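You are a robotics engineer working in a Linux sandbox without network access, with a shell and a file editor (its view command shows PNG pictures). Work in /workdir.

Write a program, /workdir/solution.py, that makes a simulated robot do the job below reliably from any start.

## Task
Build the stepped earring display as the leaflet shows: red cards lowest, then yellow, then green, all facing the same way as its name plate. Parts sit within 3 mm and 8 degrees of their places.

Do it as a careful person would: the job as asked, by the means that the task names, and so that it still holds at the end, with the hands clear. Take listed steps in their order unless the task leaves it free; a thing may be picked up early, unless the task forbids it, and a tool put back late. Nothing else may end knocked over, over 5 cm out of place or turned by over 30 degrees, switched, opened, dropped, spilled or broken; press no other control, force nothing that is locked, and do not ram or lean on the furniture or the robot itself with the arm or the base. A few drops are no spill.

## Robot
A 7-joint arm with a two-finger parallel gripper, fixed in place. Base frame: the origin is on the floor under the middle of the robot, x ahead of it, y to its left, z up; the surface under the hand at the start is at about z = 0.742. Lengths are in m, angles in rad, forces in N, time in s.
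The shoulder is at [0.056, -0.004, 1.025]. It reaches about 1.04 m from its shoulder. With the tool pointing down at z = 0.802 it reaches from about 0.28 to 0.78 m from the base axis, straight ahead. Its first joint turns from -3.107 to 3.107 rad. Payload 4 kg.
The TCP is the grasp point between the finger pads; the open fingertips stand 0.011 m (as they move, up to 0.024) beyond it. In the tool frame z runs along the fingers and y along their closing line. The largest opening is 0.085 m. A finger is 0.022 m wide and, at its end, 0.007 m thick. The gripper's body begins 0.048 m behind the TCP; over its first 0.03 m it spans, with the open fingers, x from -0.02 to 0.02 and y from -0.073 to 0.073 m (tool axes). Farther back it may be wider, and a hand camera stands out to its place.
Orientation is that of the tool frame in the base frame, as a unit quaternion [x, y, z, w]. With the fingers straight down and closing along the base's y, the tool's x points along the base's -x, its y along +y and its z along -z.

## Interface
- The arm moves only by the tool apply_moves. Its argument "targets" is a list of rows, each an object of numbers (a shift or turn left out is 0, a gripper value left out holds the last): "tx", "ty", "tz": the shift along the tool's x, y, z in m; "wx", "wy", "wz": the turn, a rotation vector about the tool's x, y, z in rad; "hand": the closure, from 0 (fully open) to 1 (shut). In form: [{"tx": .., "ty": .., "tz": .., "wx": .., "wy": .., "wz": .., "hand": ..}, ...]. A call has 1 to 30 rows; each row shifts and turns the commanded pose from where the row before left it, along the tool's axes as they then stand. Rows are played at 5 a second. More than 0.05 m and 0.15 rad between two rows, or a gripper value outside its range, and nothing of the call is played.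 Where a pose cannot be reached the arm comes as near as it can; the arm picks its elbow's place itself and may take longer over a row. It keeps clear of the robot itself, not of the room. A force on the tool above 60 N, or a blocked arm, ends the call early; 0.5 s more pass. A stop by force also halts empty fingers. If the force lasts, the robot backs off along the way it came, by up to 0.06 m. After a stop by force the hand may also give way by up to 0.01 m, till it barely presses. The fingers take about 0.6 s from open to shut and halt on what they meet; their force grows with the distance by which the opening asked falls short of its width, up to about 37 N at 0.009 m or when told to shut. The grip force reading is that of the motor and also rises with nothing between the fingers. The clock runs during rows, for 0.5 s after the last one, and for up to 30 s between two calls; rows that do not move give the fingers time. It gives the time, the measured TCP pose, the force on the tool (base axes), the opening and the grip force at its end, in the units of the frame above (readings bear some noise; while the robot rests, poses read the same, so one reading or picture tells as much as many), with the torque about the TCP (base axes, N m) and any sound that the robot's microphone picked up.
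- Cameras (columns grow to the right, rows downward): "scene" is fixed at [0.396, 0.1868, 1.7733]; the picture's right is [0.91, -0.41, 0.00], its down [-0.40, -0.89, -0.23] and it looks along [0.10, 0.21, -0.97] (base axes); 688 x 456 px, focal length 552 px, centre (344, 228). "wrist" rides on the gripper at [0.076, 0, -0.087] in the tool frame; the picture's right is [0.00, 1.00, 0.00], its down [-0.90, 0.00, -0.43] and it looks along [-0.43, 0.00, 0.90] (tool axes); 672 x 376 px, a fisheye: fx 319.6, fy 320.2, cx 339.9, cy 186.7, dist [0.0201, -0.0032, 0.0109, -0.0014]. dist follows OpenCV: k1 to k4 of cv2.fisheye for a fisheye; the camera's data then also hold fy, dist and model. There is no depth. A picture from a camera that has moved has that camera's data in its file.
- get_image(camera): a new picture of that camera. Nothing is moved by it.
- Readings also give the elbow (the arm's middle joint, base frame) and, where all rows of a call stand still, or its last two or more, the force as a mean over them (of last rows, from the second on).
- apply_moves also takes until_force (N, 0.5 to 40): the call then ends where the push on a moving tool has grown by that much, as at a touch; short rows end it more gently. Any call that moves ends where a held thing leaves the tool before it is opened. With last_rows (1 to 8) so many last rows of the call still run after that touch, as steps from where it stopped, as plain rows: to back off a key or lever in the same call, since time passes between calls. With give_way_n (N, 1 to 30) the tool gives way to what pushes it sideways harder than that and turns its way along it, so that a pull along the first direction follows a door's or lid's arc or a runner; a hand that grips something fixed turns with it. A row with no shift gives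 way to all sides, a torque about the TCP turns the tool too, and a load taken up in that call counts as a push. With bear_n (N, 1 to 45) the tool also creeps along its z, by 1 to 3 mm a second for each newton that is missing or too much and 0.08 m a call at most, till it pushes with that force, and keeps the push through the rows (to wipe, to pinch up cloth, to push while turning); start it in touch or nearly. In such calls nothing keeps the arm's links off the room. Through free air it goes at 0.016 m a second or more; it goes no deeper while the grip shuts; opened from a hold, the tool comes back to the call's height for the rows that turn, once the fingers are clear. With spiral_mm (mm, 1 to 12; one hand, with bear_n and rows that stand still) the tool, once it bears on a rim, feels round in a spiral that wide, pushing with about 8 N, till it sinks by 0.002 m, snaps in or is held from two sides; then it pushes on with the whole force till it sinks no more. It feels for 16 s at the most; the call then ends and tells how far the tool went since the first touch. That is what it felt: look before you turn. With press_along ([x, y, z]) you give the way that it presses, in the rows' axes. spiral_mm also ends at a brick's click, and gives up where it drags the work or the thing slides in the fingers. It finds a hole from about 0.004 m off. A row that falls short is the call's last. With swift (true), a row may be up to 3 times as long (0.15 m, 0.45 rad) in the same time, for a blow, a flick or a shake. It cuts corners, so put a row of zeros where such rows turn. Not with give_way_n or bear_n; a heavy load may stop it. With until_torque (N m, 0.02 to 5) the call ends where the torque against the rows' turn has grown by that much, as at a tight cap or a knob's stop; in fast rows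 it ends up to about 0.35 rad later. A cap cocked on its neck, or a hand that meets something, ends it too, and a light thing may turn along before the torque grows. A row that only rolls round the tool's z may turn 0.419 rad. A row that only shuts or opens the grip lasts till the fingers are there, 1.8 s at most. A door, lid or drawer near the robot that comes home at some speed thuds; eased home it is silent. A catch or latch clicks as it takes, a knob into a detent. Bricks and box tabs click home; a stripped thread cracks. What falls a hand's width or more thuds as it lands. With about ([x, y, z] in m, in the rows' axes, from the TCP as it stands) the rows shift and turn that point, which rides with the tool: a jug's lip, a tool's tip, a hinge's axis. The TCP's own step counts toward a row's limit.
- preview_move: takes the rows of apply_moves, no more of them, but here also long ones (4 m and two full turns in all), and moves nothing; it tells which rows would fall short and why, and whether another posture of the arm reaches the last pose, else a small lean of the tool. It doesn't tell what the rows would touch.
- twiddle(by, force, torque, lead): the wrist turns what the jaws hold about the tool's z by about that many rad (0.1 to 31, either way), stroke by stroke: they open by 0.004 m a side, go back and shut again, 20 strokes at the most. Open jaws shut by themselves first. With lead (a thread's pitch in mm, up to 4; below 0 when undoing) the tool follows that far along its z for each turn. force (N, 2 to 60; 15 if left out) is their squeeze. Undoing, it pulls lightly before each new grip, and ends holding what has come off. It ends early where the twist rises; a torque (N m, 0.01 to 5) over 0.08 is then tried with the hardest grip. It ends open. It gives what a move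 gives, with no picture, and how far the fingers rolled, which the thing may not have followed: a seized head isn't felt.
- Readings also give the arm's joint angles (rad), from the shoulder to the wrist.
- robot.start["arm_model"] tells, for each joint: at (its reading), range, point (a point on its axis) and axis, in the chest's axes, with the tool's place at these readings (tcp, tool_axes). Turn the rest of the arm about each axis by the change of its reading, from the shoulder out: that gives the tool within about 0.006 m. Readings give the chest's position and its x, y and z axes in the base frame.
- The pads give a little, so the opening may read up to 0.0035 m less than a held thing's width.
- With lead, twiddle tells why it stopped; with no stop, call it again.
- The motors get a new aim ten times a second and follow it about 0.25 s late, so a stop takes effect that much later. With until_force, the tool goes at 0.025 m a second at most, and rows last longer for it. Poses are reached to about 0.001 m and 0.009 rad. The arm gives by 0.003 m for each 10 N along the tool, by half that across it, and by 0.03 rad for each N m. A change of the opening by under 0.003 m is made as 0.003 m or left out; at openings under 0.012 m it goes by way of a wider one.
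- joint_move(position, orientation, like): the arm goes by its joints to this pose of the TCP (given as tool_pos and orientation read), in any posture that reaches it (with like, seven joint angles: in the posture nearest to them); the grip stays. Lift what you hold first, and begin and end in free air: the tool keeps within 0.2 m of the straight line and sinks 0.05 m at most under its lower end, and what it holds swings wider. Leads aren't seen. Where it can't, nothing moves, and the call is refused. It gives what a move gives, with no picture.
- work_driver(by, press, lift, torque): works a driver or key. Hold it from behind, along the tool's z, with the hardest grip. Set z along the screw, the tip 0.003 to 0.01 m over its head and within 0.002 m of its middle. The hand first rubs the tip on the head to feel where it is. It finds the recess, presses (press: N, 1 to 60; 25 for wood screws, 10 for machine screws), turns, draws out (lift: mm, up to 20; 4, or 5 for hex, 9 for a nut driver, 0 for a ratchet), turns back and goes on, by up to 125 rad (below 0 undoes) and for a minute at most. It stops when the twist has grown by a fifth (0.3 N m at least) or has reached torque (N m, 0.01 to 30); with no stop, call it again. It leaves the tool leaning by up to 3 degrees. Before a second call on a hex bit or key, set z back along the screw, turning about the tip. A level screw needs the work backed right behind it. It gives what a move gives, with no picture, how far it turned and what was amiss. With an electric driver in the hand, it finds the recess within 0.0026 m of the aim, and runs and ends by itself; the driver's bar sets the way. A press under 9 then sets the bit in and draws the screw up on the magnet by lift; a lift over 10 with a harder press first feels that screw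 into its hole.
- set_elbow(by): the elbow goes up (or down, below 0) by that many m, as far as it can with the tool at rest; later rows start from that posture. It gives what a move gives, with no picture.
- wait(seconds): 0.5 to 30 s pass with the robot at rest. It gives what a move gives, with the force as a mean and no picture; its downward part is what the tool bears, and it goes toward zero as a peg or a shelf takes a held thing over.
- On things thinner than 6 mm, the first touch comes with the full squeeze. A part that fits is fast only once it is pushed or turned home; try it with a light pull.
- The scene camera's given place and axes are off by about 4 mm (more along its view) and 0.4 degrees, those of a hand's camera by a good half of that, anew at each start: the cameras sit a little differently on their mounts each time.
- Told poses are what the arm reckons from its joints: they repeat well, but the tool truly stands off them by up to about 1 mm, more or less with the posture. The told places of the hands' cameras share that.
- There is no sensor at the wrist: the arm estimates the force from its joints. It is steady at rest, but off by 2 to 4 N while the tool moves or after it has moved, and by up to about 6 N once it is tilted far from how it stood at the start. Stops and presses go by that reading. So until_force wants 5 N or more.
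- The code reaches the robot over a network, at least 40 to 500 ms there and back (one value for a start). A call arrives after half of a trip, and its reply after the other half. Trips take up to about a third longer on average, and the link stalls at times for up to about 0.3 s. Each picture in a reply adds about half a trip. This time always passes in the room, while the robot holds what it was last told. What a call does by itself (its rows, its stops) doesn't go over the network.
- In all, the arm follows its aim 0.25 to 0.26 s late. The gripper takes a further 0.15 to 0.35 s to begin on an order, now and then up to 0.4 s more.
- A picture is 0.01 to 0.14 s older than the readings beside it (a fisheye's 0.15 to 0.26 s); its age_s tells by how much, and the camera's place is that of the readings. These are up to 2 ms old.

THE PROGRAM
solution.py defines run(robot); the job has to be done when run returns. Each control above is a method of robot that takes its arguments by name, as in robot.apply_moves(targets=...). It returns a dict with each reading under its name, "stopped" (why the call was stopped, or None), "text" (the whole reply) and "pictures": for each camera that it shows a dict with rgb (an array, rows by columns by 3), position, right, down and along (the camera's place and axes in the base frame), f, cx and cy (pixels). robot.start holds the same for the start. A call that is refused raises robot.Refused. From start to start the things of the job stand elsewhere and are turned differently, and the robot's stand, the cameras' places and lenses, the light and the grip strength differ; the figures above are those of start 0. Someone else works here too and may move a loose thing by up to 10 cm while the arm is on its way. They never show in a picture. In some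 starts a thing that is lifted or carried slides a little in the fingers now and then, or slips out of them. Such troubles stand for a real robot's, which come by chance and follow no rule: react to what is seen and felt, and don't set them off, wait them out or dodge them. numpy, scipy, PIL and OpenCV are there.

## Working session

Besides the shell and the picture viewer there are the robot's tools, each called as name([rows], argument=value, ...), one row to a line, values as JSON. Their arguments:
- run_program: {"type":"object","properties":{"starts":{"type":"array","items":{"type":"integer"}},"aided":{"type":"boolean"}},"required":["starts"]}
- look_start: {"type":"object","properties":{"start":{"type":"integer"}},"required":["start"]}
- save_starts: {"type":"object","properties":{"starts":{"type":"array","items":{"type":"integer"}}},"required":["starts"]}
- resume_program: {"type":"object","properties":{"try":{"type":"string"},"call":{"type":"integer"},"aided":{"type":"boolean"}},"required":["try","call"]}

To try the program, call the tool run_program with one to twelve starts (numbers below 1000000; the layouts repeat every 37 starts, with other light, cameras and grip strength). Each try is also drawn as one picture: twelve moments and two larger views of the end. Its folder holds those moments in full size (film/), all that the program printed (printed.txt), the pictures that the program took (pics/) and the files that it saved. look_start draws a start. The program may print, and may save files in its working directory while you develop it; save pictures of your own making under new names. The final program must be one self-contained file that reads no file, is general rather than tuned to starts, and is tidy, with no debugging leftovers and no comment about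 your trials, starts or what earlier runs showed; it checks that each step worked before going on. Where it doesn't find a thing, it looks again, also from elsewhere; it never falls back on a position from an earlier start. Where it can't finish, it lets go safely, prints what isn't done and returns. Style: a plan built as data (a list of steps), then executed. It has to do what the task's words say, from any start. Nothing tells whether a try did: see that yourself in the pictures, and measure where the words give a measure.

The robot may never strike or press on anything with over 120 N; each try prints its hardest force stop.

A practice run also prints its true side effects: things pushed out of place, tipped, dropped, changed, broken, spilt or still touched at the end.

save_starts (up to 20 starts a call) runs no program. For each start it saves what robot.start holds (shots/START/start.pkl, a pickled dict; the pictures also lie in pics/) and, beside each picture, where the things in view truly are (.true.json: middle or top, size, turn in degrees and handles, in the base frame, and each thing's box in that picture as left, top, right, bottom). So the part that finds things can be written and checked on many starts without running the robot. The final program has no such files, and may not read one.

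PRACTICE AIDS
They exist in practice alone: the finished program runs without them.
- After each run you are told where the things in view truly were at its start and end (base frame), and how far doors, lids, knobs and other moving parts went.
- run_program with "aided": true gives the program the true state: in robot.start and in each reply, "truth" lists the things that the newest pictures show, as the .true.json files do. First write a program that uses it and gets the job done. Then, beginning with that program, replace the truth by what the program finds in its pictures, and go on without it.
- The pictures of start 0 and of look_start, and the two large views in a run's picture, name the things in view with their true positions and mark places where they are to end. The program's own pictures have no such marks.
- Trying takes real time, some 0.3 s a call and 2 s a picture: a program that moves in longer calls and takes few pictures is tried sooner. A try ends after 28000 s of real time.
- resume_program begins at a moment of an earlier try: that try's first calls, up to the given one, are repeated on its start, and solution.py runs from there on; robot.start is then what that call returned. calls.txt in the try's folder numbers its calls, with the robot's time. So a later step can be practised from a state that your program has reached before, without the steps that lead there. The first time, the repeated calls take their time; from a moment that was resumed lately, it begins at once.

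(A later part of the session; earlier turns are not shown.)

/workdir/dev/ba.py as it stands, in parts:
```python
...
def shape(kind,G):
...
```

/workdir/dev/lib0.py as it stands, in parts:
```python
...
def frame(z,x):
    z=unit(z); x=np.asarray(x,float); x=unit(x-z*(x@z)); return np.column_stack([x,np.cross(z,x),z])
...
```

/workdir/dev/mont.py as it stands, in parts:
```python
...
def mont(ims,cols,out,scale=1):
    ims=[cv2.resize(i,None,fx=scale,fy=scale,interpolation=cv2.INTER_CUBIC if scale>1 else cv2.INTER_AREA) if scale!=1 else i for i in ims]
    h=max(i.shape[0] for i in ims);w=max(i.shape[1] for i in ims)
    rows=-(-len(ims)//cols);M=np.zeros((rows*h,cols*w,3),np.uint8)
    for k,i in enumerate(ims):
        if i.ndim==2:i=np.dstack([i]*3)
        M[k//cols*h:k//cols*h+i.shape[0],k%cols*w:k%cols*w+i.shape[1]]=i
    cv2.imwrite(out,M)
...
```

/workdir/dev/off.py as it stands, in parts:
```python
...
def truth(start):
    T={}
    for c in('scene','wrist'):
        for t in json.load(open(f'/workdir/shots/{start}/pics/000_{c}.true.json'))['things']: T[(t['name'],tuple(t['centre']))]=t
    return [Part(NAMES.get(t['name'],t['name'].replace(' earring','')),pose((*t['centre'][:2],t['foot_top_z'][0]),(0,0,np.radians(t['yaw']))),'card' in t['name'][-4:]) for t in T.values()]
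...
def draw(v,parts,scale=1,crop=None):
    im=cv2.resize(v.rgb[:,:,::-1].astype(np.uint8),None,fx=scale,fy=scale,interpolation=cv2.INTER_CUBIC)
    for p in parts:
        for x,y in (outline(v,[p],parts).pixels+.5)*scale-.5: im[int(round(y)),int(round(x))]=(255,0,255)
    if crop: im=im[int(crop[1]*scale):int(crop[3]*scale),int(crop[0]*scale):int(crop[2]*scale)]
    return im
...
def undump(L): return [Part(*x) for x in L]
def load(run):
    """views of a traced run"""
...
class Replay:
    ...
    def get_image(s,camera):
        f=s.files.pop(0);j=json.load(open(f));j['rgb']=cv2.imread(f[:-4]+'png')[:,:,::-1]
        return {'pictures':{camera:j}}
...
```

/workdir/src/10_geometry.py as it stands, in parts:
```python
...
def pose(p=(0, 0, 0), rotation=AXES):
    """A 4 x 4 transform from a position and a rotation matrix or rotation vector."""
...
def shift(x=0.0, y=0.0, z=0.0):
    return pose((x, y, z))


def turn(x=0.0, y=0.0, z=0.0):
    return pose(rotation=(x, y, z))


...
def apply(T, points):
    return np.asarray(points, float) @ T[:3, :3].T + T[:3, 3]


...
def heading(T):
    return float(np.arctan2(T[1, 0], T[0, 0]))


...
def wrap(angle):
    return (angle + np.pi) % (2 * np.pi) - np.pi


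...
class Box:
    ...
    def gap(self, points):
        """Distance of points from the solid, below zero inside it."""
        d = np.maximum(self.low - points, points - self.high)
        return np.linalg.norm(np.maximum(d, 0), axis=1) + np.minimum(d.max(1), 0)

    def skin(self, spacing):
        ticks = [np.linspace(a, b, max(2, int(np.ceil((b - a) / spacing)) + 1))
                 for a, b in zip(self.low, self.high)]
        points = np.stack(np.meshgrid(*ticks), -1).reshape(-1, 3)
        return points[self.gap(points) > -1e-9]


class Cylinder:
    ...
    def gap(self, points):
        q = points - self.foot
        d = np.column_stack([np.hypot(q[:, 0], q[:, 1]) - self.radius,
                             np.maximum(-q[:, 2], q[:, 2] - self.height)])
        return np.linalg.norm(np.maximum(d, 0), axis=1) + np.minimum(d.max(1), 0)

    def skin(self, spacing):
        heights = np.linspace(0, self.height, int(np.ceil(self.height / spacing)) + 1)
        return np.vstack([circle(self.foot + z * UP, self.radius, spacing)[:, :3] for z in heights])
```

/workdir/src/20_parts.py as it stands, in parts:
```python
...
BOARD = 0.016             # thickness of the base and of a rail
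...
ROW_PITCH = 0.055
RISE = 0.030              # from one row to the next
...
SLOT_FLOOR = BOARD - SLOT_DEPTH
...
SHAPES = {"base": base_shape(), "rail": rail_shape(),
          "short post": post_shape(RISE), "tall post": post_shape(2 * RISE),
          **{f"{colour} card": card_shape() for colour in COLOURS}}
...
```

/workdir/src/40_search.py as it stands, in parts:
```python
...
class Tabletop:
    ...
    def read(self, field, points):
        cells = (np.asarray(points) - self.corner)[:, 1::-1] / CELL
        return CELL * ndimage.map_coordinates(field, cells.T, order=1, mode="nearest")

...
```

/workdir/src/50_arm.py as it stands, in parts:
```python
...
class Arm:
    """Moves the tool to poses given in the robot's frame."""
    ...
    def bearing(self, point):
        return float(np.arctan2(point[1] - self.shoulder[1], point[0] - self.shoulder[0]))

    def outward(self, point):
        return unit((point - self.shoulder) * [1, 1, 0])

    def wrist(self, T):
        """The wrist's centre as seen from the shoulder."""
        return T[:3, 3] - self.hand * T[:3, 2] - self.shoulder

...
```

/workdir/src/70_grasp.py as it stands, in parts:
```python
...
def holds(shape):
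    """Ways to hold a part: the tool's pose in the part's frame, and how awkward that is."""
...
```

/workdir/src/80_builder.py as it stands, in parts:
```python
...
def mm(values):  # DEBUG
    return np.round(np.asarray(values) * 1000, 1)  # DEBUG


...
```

View /workdir/start0/pics/000_scene.png

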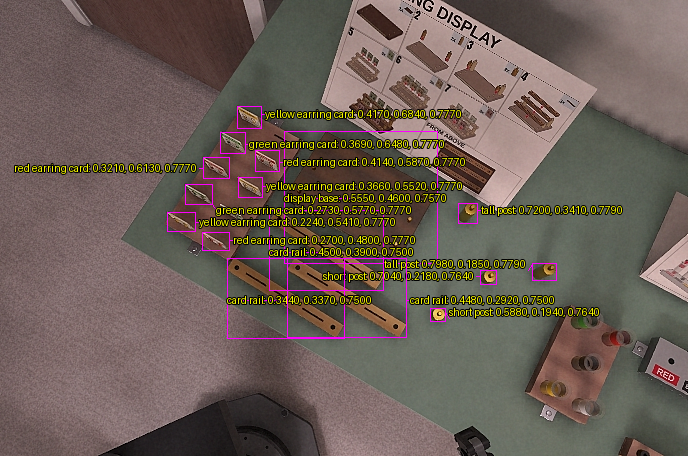

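```bash
cd /workdir && cat dev/crop.py dev/mont.py; sed -n 219,260p runs/014_start15/out.txt | cut -c1-140
```

```text
exec(open('/workdir/dev/off.py').read())
# crop.py run cols scale indices... : centre crops with the held part drawn
log,get=load(sys.argv[1]);ims=[]
for i in map(int,sys.argv[4:]):
    v=get(i);ims.append(draw(v,[v.held] if v.held else [],float(sys.argv[3]),(270,110,410,340)))
    cv2.putText(ims[-1],str(i),(5,15),0,.5,(0,255,255),1)
mont(ims,int(sys.argv[2]),'pics/m1.png')
import cv2,numpy as np,sys
def mont(ims,cols,out,scale=1):
    ims=[cv2.resize(i,None,fx=scale,fy=scale,interpolation=cv2.INTER_CUBIC if scale>1 else cv2.INTER_AREA) if scale!=1 else i for i in ims]
    h=max(i.shape[0] for i in ims);w=max(i.shape[1] for i in ims)
    rows=-(-len(ims)//cols);M=np.zeros((rows*h,cols*w,3),np.uint8)
    for k,i in enumerate(ims):
        if i.ndim==2:i=np.dstack([i]*3)
        M[k//cols*h:k//cols*h+i.shape[0],k%cols*w:k%cols*w+i.shape[1]]=i
    cv2.imwrite(out,M)
if __name__=='__main__':
    ims=[]
    for f in sys.argv[4:]:
        im=cv2.imread(f);cv2.putText(im,f.split('/')[-1],(5,15),0,.5,(0,255,255),1);ims.append(im)
    mont(ims,int(sys.argv[2]),sys.argv[1],float(sys.argv[3]))
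yellow card (-0.062, 0.0, 0.051000000000000004) 786.6
 take cost 0.1 pitch 0
  part 141 [  0.5  -0.2   0.    0.   -0.  -26. ] 0.58
  part 142 [ 1.3 -0.1  2.2  0.   0.   6.8] 0.80
  shut 2.4 [0.2, 0.6, -0.2]
  slide 0.0 0.76 0.76  held 143 [-0.1 -0.   0.1  0.4 -0.7  4. ] 0.74 2.4
  slide 0.0 0.86 0.86  held 144 [-0.1 -0.   0.1 -0.  -0.4 -3.3] 0.79 2.4
  display [ 0.1  0.2  0.1 -0.  -0.   2.8] 0.72
  slide 0.0 0.60 0.60  held 145 [-0.1 -0.   0.1 -0.9 -0.7  0.9] 0.69 2.4
  display [-0.5 -0.   0.5 -0.  -0.  -1.4] 0.70
  off [ 0.6 -0.7 20.7 -6.   0.6  1.9]
STOP in row 9: the force on the tool changed by
  down [ 0.3  0.8 13.2 -6.   0.6  1.9] [0.1, 0.8, 1.0] [-0.08, 0.07, -0.06]
STOP in row 8: the force on the tool changed by
  push [ 0.5  1.6 13.2 -1.1  4.6  1.9] [-0.3, 1.1, -0.7]
  slide 0.0 0.91 0.91  held 146 [-0.  -0.1  0.  -1.   0.1 -6.2] 0.75 2.4
  slide 0.0 0.89 0.89  held 147 [-0.   0.   0.  -0.  -0.1  0.3] 0.81 2.4
  display [ 0.2  0.5  0.1 -0.  -0.   0.8] 0.69
  off [-0.4 -1.7 20.8 -4.8 -5.  -4.8]
STOP in row 9: the force on the tool changed by
  down [-0.3  0.5 13.2 -2.5  0.2 -4.8] [0.6, 0.7, 1.1] [-0.16, 0.1, -0.08]
STOP in row 8: the force on the tool changed by
  push [-0.5  1.1 13.2  2.7 -2.1  5.9] [0.3, 1.0, 1.2]
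  slide 0.0 0.92 0.92  held 148 [-0.1 -0.   0.  -1.8 -0.1 -0.3] 0.80 2.4
  slide 0.0 0.88 0.88  held 149 [-0.  -0.1  0.   0.2 -0.1  0.8] 0.75 2.4
  display [ 0.2 -0.2  0.4 -0.  -0.  -0.1] 0.69
  off [ 0.4 -0.6 20.3 -1.5 -1.1 -4.2]
STOP in row 8: the force on the tool changed by
  down [ 0.3 -0.  12.9 -1.5 -1.1 -4.2] [-0.3, 0.2, 0.6] [-0.04, -0.03, 0.08]
STOP in row 7: the force on the tool changed by
  push [ 0.4  0.4 12.4  3.7 -3.4 -2.3] [-0.6, 0.5, 0.5]
  slide 0.0 0.77 0.77  held 150 [-0.1 -0.   0.  -1.3 -0.2 -2.6] 0.77 2.4
  slide 0.0 0.92 0.92  held 151 [-0.  -0.   0.   0.9 -0.   1.6] 0.81 2.4
  display [-0.4  0.1  0.  -0.  -0.  -0.2] 0.71
  off [ 0.1 -1.3 20.9 -7.   1.   3.1]
STOP in row 10: the force on the tool changed b
  down [-0.5  0.1 13.1 -9.6  2.1  3.2] [-0.2, 1.3, -1.0] [-0.07, -0.04, 0.06]
STOP in row 8: the force on the tool changed by
  push [-0.2  0.6 13.   1.9  0.1  5.7] [-0.7, 0.1, -0.5]
  slide 0.0 0.84 0.84  held 152 [-0.  -0.1  0.  -1.   0.2 -1.4] 0.79 2.4
the yellow card does not go into its seat
 PLACED 161 [-0.4  0.5  1.1 -2.5  4.7 -8.4] 0.20
```

```bash
cd /workdir && cat > dev/crop2.py <<'E'
exec(open('/workdir/dev/off.py').read())
# crop2.py run cols scale x0 y0 x1 y1 drawflag indices...
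log,get=load(sys.argv[1]);ims=[]
box=tuple(map(int,sys.argv[4:8]))
for i in map(int,sys.argv[9:]):
    v=get(i);parts=([v.held] if v.held else [])+undump(log[i]['built'])
    ims.append(draw(v,parts if int(sys.argv[8]) else [],float(sys.argv[3]),box).copy())
    cv2.putText(ims[-1],str(i),(5,15),0,.5,(0,255,255),1)
mont(ims,int(sys.argv[2]),'pics/m1.png')
E
python dev/crop2.py '014*' 2 1.2 0 0 672 376 1 142 143 145 146
```

```text
(no output)
```

View /workdir/pics/m1.png

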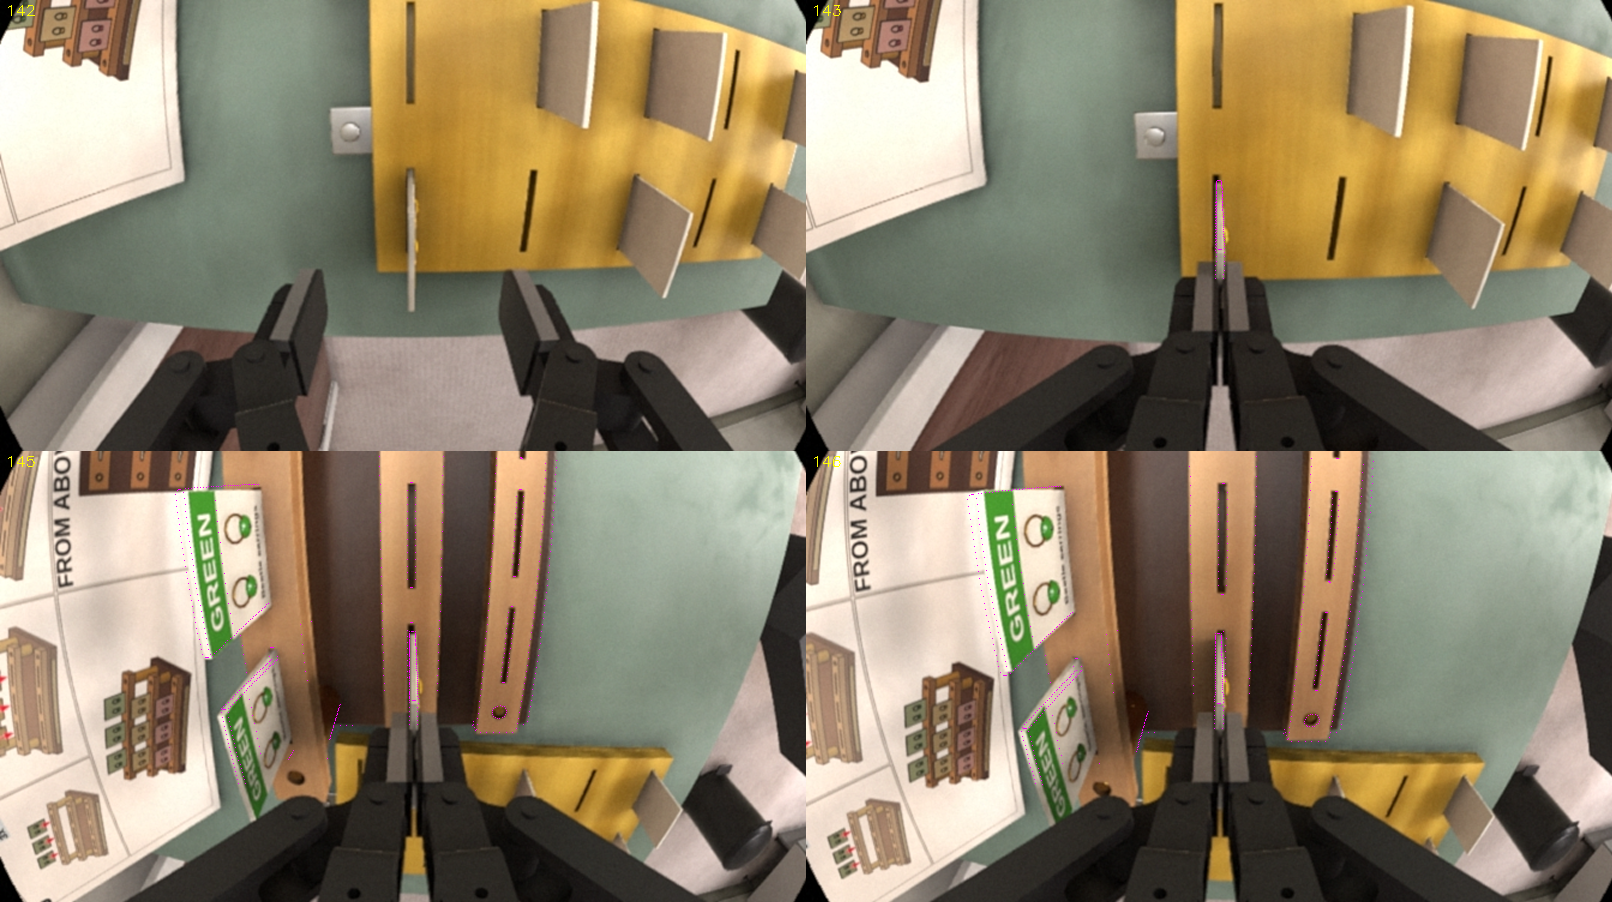

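```bash
cd /workdir && python dev/crop2.py '014*' 6 6 322 130 366 230 0 145 146 148 150 152 182 && cp pics/m1.png pics/m0.png && python dev/crop2.py '014*' 6 6 322 130 366 230 1 145 146 148 150 152 182 && python -c "
import cv2,numpy as np
cv2.imwrite('pics/m1.png',np.vstack([cv2.imread('pics/m0.png'),cv2.imread('pics/m1.png')]))"
```

```text
(no output)
```

View /workdir/pics/m1.png

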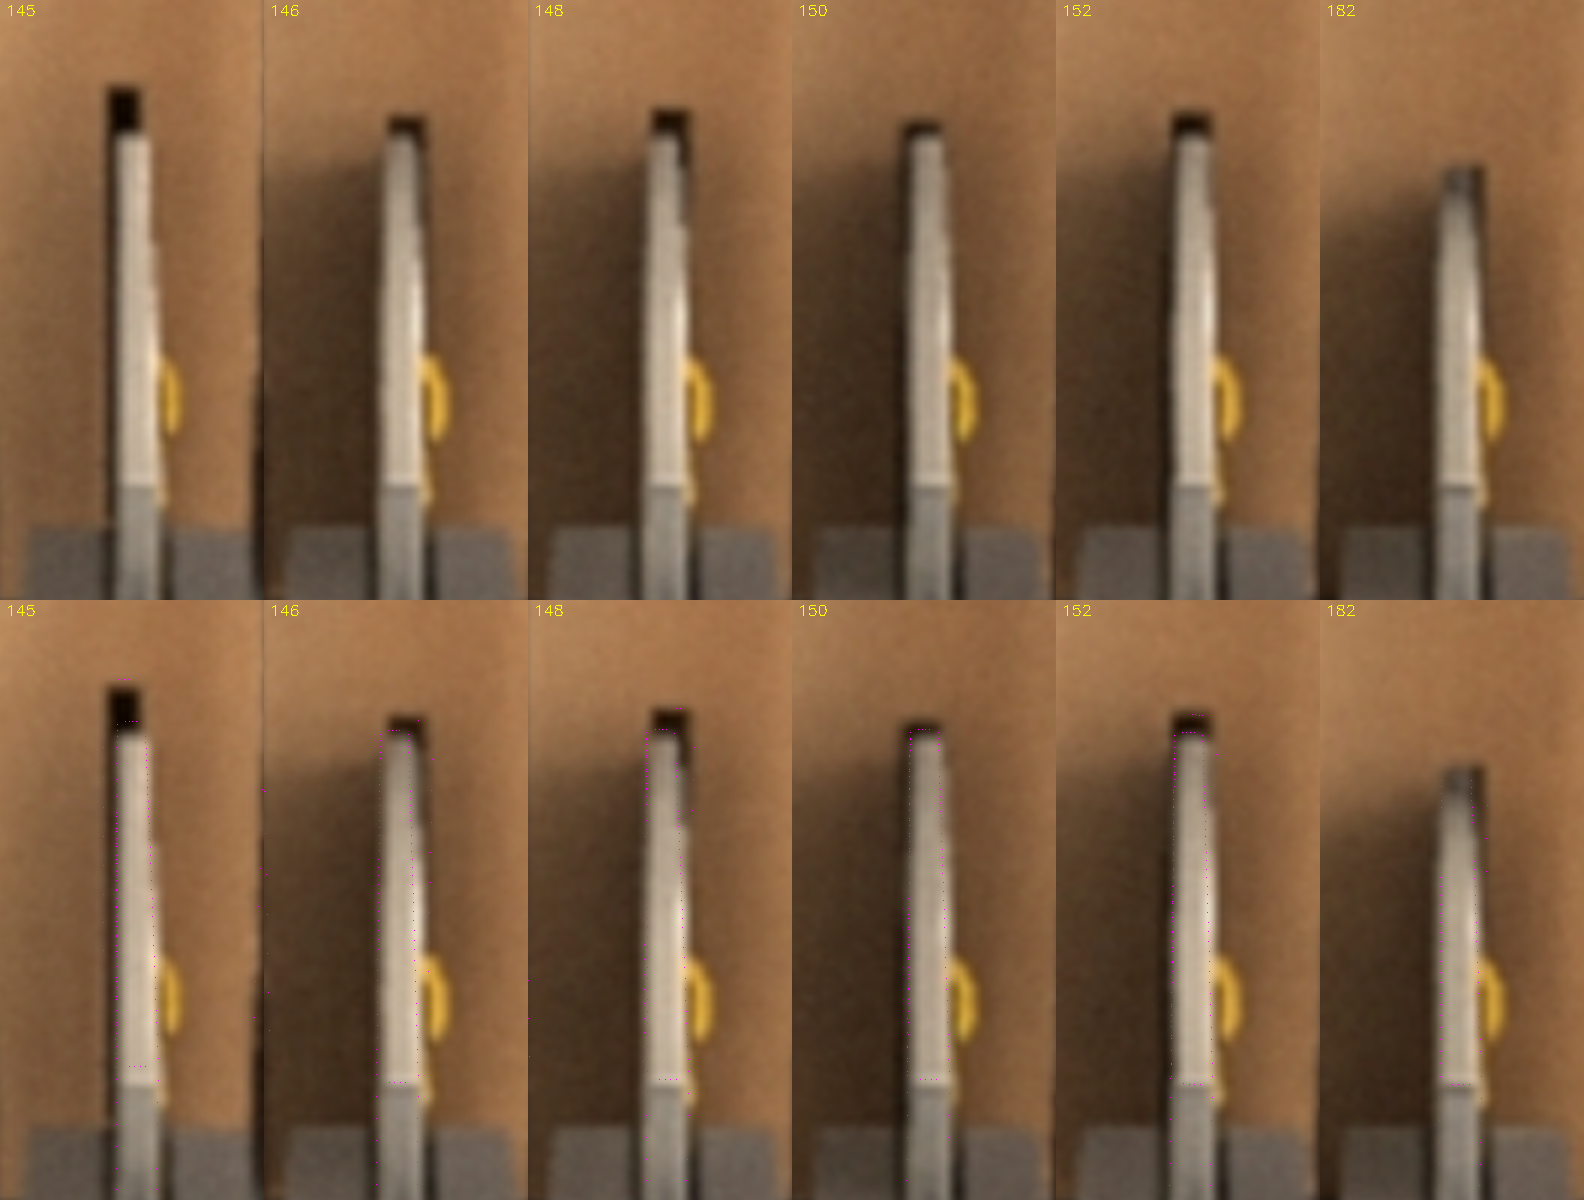

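```bash
cd /workdir && awk '$5>800 && $5<835' runs/014_start15/moves.txt | cut -c1-70,120-220; cat > solution.py <<'E'
import numpy as np
def run(robot):
    r=robot.start
    print(r['tool_pos'],r['t'])
    r=robot.apply_moves(targets=[{"tx":0.0}]*3,bear_n=8,spiral_mm=3,press_along=[0,0,1])
    print(r['text'][:900]); print(r['stopped'])
    for dx,dy in ((0.002,0),(0,0.0012),(-0.002,-0.001),(0.0015,-0.0015),(0,0)):
        r=robot.apply_moves(targets=[{"tz":-0.005}]*3+[{"tx":dx,"ty":dy},{"tx":0.0}])
        t=r['t']
        r=robot.apply_moves(targets=[{"tx":0.0}]*3,bear_n=8,spiral_mm=3,press_along=[0,0,1])
        print(r['tool_pos'],round(r['t']-t,1),r['ft_force'],r['stopped'],r['text'][:200].split('\n')[0])
    robot.get_image(camera='wrist')
E
```

```text
386 apply_moves 6 t 800.6 [287.  641.9 832.2] q [ 1.28  1.11  0.17  0.4 
388 apply_moves 10 t 803.4 [357.3 521.2 914.4] q [ 1.12  0.8   0.15  14 
390 apply_moves 4 t 805.2 [397.6 485.4 914.5] q [ 1.03  0.78  0.15  1. 
391 apply_moves 7 t 807.8 [397.8 484.1 876.5] q [ 1.03  0.81  0.15  1.4 
393 apply_moves 14 t 810.8 [398.5 485.4 869. ] q [ 1.03  0.82  0.15  14 stopped in row 9: the force on the tool changed by as much as was asked; the commanded pose now lie
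394 apply_moves 13 t 812.9 [399.2 485.4 869. ] q [ 1.03  0.82  0.15  1024 stopped in row 8: the force on the tool changed by as much as was asked; the commanded pose now l
396 apply_moves 4 t 814.5 [396.5 484.4 876.6] q [ 1.04  0.81  0.15  1.24 
398 apply_moves 14 t 817.4 [398.2 485.6 869. ] q [ 1.03  0.82  0.15  14 stopped in row 9: the force on the tool changed by as much as was asked; the commanded pose now lie
399 apply_moves 13 t 819.6 [398.1 486.  869. ] q [ 1.03  0.82  0.15  14 stopped in row 8: the force on the tool changed by as much as was asked; the commanded pose now lie
401 apply_moves 4 t 821.2 [398.  483.9 876.5] q [ 1.03  0.81  0.15  1.024 
403 apply_moves 14 t 823.9 [398.3 484.4 869.1] q [ 1.03  0.81  0.15  124 stopped in row 8: the force on the tool changed by as much as was asked; the commanded pose now li
404 apply_moves 13 t 826.0 [398.3 484.5 868.6] q [ 1.03  0.81  0.15  124 stopped in row 7: the force on the tool changed by as much as was asked; the commanded pose now li
406 apply_moves 4 t 827.6 [397.5 484.1 877.1] q [ 1.03  0.81  0.15  1.4 
408 apply_moves 15 t 830.6 [398.2 485.6 869.3] q [ 1.03  0.82  0.15  1024 stopped in row 10: the force on the tool changed by as much as was asked; the commanded pose now 
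409 apply_moves 13 t 832.8 [398.2 485.3 869.2] q [ 1.03  0.81  0.15  1024 stopped in row 8: the force on the tool changed by as much as was asked; the commanded pose now l
411 apply_moves 4 t 834.4 [397.7 484.2 876.8] q [ 1.03  0.8   0.15  1.4 
```

resume_program(try="014_start15", call=393, aided=true)

```text
start 15: the program ran to its end; ended at 874 s after 12 calls; force stops 0; side effects: dis yellow2 is still touched; picture: runs/015_start15/film.png
truly, at the start (base frame, m): display base middle [0.445, 0.443, 0.751], turned -41.0 degrees; short post middle [0.542, 0.209, 0.758], turned -40.0 degrees; short post middle [0.591, 0.19, 0.758], turned 2.0 degrees; tall post middle [0.562, 0.112, 0.773], turned -18.0 degrees; tall post middle [0.457, 0.195, 0.773], turned 30.0 degrees; card rail middle [0.28, 0.258, 0.744], turned -49.0 degrees; card rail middle [0.317, 0.296, 0.744], turned -51.0 degrees; card rail middle [0.377, 0.329, 0.744], turned -47.0 degrees; red earring card middle [0.198, 0.562, 0.771], turned -47.0 degrees; red earring card middle [0.161, 0.424, 0.771], turned -47.0 degrees; red earring card middle [0.293, 0.547, 0.771], turned -47.0 degrees; yellow earring card middle [0.11, 0.48, 0.771], turned -47.0 degrees; yellow earring card middle [0.249, 0.506, 0.771], turned -47.0 degrees; yellow earring card middle [0.286, 0.643, 0.771], turned -47.0 degrees; green earring card middle [0.154, 0.521, 0.771], turned -47.0 degrees; green earring card middle [0.242, 0.602, 0.771], turned -47.0 degrees
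truly, at the end (base frame, m): display base middle [0.444, 0.443, 0.751], turned -42.0 degrees; short post middle [0.522, 0.373, 0.774], turned -87.0 degrees; tall post middle [0.558, 0.414, 0.789], turned 15.0 degrees; tall post middle [0.403, 0.554, 0.789], turned 3.0 degrees; card rail middle [0.48, 0.484, 0.82], turned 138.0 degrees; card rail middle [0.444, 0.443, 0.79], turned -42.0 degrees; card rail middle [0.407, 0.402, 0.76], turned -42.0 degrees; red earring card middle [0.198, 0.562, 0.771], turned -47.0 degrees; red earring card middle [0.161, 0.424, 0.771], turned -47.0 degrees; yellow earring card middle [0.11, 0.48, 0.771], turned -47.0 degrees; yellow earring card middle [0.398, 0.483, 0.817], turned -42.0 degrees; green earring card middle [0.435, 0.526, 0.847], turned -42.0 degrees; green earring card middle [0.48, 0.484, 0.847], turned -42.0 degrees; green earring card middle [0.526, 0.442, 0.847], turned -42.0 degrees; leaflet middle [0.594, 0.609, 0.869], turned -52.0 degrees
[0.3985, 0.4853, 0.8691] 810.8
t: 817.3
tool_pos: [0.4012, 0.4825, 0.8582]
orientation: [0.933, -0.361, -0.005, 0.001]
ft_force: [0.6, 0.5, 0.9]
mean force: [-0.32, -0.15, 6.35]
moment: [-0.07, 0.13, -0.01]
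opening: 0.0024
grasp_force: 38.5
joint angles: [1.019, 0.831, 0.145, 1.208, -0.129, 1.115, -1.602]
elbow: [0.2279, 0.2619, 1.3079]
joints allow a turn about the tool's z of: [1.92, -5.411]
the tool went since the first touch: [0.0021, -0.0031, -0.0106]
chest position: [0.0001, 0.0, 1.0246]
chest axes: [[1.0, 0.0, 0.0], [0.0, 1.0, 0.0], [0.0, 0.0, 1.0]]
stopped in row 3: it sank and bears again, or is held from two sides; the commanded pose is now the measured one
stopped in row 3: it sank and bears again, or is held from two sides; the commanded pose is now the measured one
[0.399, 0.4853, 0.8582] 9.0 [-0.2, 0.0, -0.9] stopped in row 3: it sank and bears again, or is held from two sides; the commanded pose is now the measured one t: 827.9
[0.4004, 0.4853, 0.8579] 18.0 [-1.1, 0.5, 5.3] None t: 847.5
[0.3969, 0.4846, 0.8578] 7.5 [0.9, 1.1, 0.2] stopped in row 3: it sank and bears again, or is held from two sides; the commanded pose is now the measured one t: 856.6
[0.3968, 0.485, 0.8582] 9.1 [0.6, 0.2, -0.3] stopped in row 3: it sank and bears again, or is held from two sides; the commanded pose is now the measured one t: 867.3
[0.399, 0.4818, 0.8577] 5.0 [0.8, 0.3, -0.1] stopped in row 3: it sank and bears again, or is held from two sides; the commanded pose is now the measured one t: 873.9
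```

```bash
cd /workdir && cat dev/t3.py; cat > dev/t4.py <<'E'
exec(open('/workdir/dev/off.py').read())
class R: pass
for s in range(37):
    r=R();r.start=pickle.load(open(f'shots/{s}/start.pkl','rb'));arm=Arm(r)
    P=truth(s);b=[p for p in P if p.kind=='base']
    if not b: print(s,'no base');continue
    b=b[0];out=arm.outward(b.middle)
    def short(kind,frame):
        return min(np.linalg.norm(arm.wrist(frame@turn(z=a)@shift(z=0.02)@h))-arm.span for h,c in holds(SHAPES[kind]) if c<0.7 for a in ((0,np.pi) if kind=='rail' else (0,)))
    rails=[short('rail',b.pose@shift(0,(k-1)*ROW_PITCH,BOARD+k*RISE)) for k in range(3)]
    cards=[max(short('red card',b.pose@shift(x,(k-1)*ROW_PITCH,BOARD+k*RISE+SLOT_FLOOR)) for x in (-.062,0,.062)) for k in range(3)]
    C=[p for p in P if p.shape.family=='card']
    pick=max(short('red card',c.pose) for c in C)
    gaps=sorted(b.gap(apply(p.pose,skin('rail'))) for p in P if p.kind=='rail')
    cg=min(b.gap(apply(p.pose,skin(p.kind))) for p in C)
    print(s,'turn %4.0f'%np.degrees(wrap(heading(b.pose)+np.pi/2-arm.bearing(b.middle))),'cards %4.0f'%np.degrees(wrap(heading(C[0].pose)+np.pi/2-arm.bearing(b.middle))),'rails',mm(rails).round(),'cards',mm(cards).round(),'pick',mm(pick).round(),'gaps',mm(gaps).round(),'cardgap',mm(cg).round())
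E
python dev/t4.py
```

```text
exec(open('/workdir/dev/off.py').read())
class R: pass
steps=[("tall post",(s*PIN_X,ROW_PITCH,BOARD)) for s in(-1,1)]+[("short post",(s*PIN_X,0,BOARD)) for s in(-1,1)]+[("rail",(0,r*ROW_PITCH,BOARD+(r+1)*RISE)) for r in(-1,0,1)]
steps+=[(f"{c} card",(k*SLOT_PITCH,r*ROW_PITCH,BOARD+(r+1)*RISE+SLOT_FLOOR)) for c,r in(("green",1),("yellow",0),("red",-1)) for k in(-1,0,1)]
for st in map(int,sys.argv[1:]):
    r=R();r.start=pickle.load(open(f'shots/{st}/start.pkl','rb'));B=Bench(r)
    T=truth(st);B.built=[p for p in T if p.kind=='base'];B.loose=[p for p in T if p.kind!='base'];B.table=B.base.pose[2,3];B.room=lambda p:np.ones(len(p))
    out=[];t0=time.time()
    for kind,s in steps:
        seat=B.base.pose@shift(*s)
        C=[(plan_grasp(B,p,seat),p) for p in B.loose if p.kind==kind]
        if not C: continue
        g,p=min(C,key=lambda c:c[0].cost)
        if g.pick is None: out.append(kind[:3]+' NONE');continue
        H=inverse(g.origin)@g.pick
        c1,c2=crowding(B,g.pick,g.opening,B.others(p)),crowding(B,g.put,p.shape.width+LET_GO,B.others(p))
        if g.cost>3 or max(c1,c2)>1.5: out.append(f"{kind[:3]}[{g.cost:.1f} p{np.degrees(np.arccos(-H[2,2])):.0f} l{np.degrees(tilt(g.origin)):.0f},{np.degrees(tilt(g.seat)):.0f} c{c1:.1f},{c2:.1f}]")
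        B.loose.remove(p);p.pose=seat;B.built.append(p)
    print(st,*out,'%.0fs'%(time.time()-t0))
0 turn   -7 cards   -7 rails [-108.  -49.   10.] cards [-98. -37.  24.] pick 7.0 gaps [ 27.  90. 148.] cardgap 39.0
1 turn   -5 cards   -8 rails [-168. -109.  -49.] cards [-158.  -98.  -37.] pick -52.0 gaps [ 54. 131. 175.] cardgap 26.0
2 turn    3 cards   -0 rails [-114.  -54.    5.] cards [-105.  -44.   16.] pick -10.0 gaps [ 32.  79. 150.] cardgap 31.0
3 turn   -5 cards   -6 rails [-104.  -45.   14.] cards [-95. -34.  26.] pick -14.0 gaps [ 42. 106. 168.] cardgap 16.0
4 turn   -5 cards   -5 rails [-196. -137.  -77.] cards [-186. -126.  -64.] pick -72.0 gaps [ 33.  84. 140.] cardgap 50.0
5 turn   -1 cards   -1 rails [-150.  -91.  -31.] cards [-141.  -80.  -19.] pick -44.0 gaps [ 42.  92. 145.] cardgap 54.0
6 turn    4 cards   -5 rails [-171. -112.  -53.] cards [-162. -102.  -41.] pick -51.0 gaps [ 18.  80. 172.] cardgap 74.0
7 turn   -5 cards   -5 rails [-190. -131.  -71.] cards [-180. -118.  -57.] pick -61.0 gaps [ 21.  68. 119.] cardgap 24.0
8 turn   -8 cards   -6 rails [-218. -159.  -99.] cards [-205. -144.  -83.] pick -86.0 gaps [ 20.  67. 149.] cardgap 24.0
9 turn   -7 cards    1 rails [-185. -126.  -66.] cards [-174. -113.  -52.] pick -95.0 gaps [ 28. 100. 152.] cardgap 17.0
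10 turn    3 cards    5 rails [-70. -11.  49.] cards [-62.  -2.  59.] pick 15.0 gaps [ 54. 112. 166.] cardgap 58.0
11 turn -175 cards    0 rails [ 18. -33. -81.] cards [ 25. -22. -67.] pick 36.0 gaps [ 23.  76. 128.] cardgap 111.0
12 turn    2 cards    1 rails [-186. -126.  -66.] cards [-176. -115.  -53.] pick -92.0 gaps [ 47. 149. 152.] cardgap 40.0
13 turn    7 cards    9 rails [-215. -156.  -96.] cards [-203. -142.  -81.] pick -109.0 gaps [ 37.  83. 144.] cardgap 96.0
14 turn    3 cards    7 rails [-208. -148.  -88.] cards [-198. -137.  -76.] pick -108.0 gaps [ 21.  73. 149.] cardgap 71.0
15 turn   -0 cards   -6 rails [-190. -130.  -70.] cards [-180. -120.  -58.] pick -84.0 gaps [ 25.  81. 138.] cardgap 36.0
16 turn    6 cards    7 rails [-85. -26.  33.] cards [-76. -16.  45.] pick 17.0 gaps [ 22.  97. 150.] cardgap 51.0
17 turn   -4 cards   -1 rails [-179. -119.  -59.] cards [-168. -108.  -46.] pick -86.0 gaps [ 32. 102. 168.] cardgap 39.0
18 turn  -17 cards   -7 rails [-120.  -62.   -3.] cards [-101.  -42.   17.] pick 21.0 gaps [ 23.  97. 144.] cardgap 33.0
19 turn    2 cards    1 rails [-80. -21.  39.] cards [-71. -11.  50.] pick 25.0 gaps [ 27.  72. 149.] cardgap 44.0
20 turn  175 cards   -6 rails [ -91. -140. -187.] cards [ -82. -128. -172.] pick -100.0 gaps [ 34. 119. 184.] cardgap 47.0
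21 turn   -8 cards   -8 rails [-237. -178. -118.] cards [-224. -163. -101.] pick -80.0 gaps [ 16.  60. 114.] cardgap 65.0
22 turn  175 cards   -5 rails [ 10. -40. -88.] cards [ 18. -29. -74.] pick 19.0 gaps [ 40. 100. 157.] cardgap 88.0
23 turn    0 cards    0 rails [-201. -142.  -82.] cards [-192. -131.  -70.] pick -95.0 gaps [ 17. 105. 156.] cardgap 86.0
24 turn   -2 cards  -11 rails [-139.  -80.  -20.] cards [-130.  -70.   -9.] pick -10.0 gaps [ 45. 103. 134.] cardgap 35.0
25 turn   -9 cards   -5 rails [-221. -162. -102.] cards [-208. -147.  -86.] pick -97.0 gaps [ 28.  67. 121.] cardgap 52.0
26 turn   -8 cards   -1 rails [-185. -126.  -66.] cards [-173. -112.  -51.] pick -64.0 gaps [ 38. 102. 141.] cardgap 84.0
27 turn   -4 cards   -6 rails [-192. -132.  -72.] cards [-181. -120.  -59.] pick -94.0 gaps [ 31. 101. 166.] cardgap 41.0
28 turn -175 cards    0 rails [ -16.  -67. -115.] cards [  -9.  -56. -101.] pick -18.0 gaps [ 26.  72. 132.] cardgap 63.0
29 turn    6 cards   -0 rails [-163. -104.  -44.] cards [-153.  -93.  -32.] pick -73.0 gaps [ 38.  86. 163.] cardgap 40.0
30 turn   -6 cards   -8 rails [-216. -156.  -96.] cards [-205. -144.  -82.] pick -75.0 gaps [ 27.  83. 142.] cardgap 70.0
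31 turn  168 cards   -7 rails [  -8.  -59. -108.] cards [  3. -45. -91.] pick 23.0 gaps [ 25.  96. 154.] cardgap 87.0
32 turn  -15 cards   -6 rails [-236. -178. -118.] cards [-220. -161. -101.] pick -97.0 gaps [ 20.  61. 141.] cardgap 37.0
33 turn  -12 cards   -6 rails [-140.  -82.  -22.] cards [-126.  -67.   -6.] pick -19.0 gaps [ 30.  77. 166.] cardgap 24.0
34 turn    9 cards    8 rails [-98. -40.  20.] cards [-88. -27.  33.] pick 9.0 gaps [ 21.  79. 147.] cardgap 90.0
35 turn  -13 cards   -4 rails [-147.  -88.  -29.] cards [-133.  -73.  -13.] pick -17.0 gaps [ 32.  90. 131.] cardgap 72.0
36 turn    2 cards    5 rails [-147.  -88.  -28.] cards [-138.  -78.  -17.] pick -25.0 gaps [ 23.  71. 139.] cardgap 159.0
```

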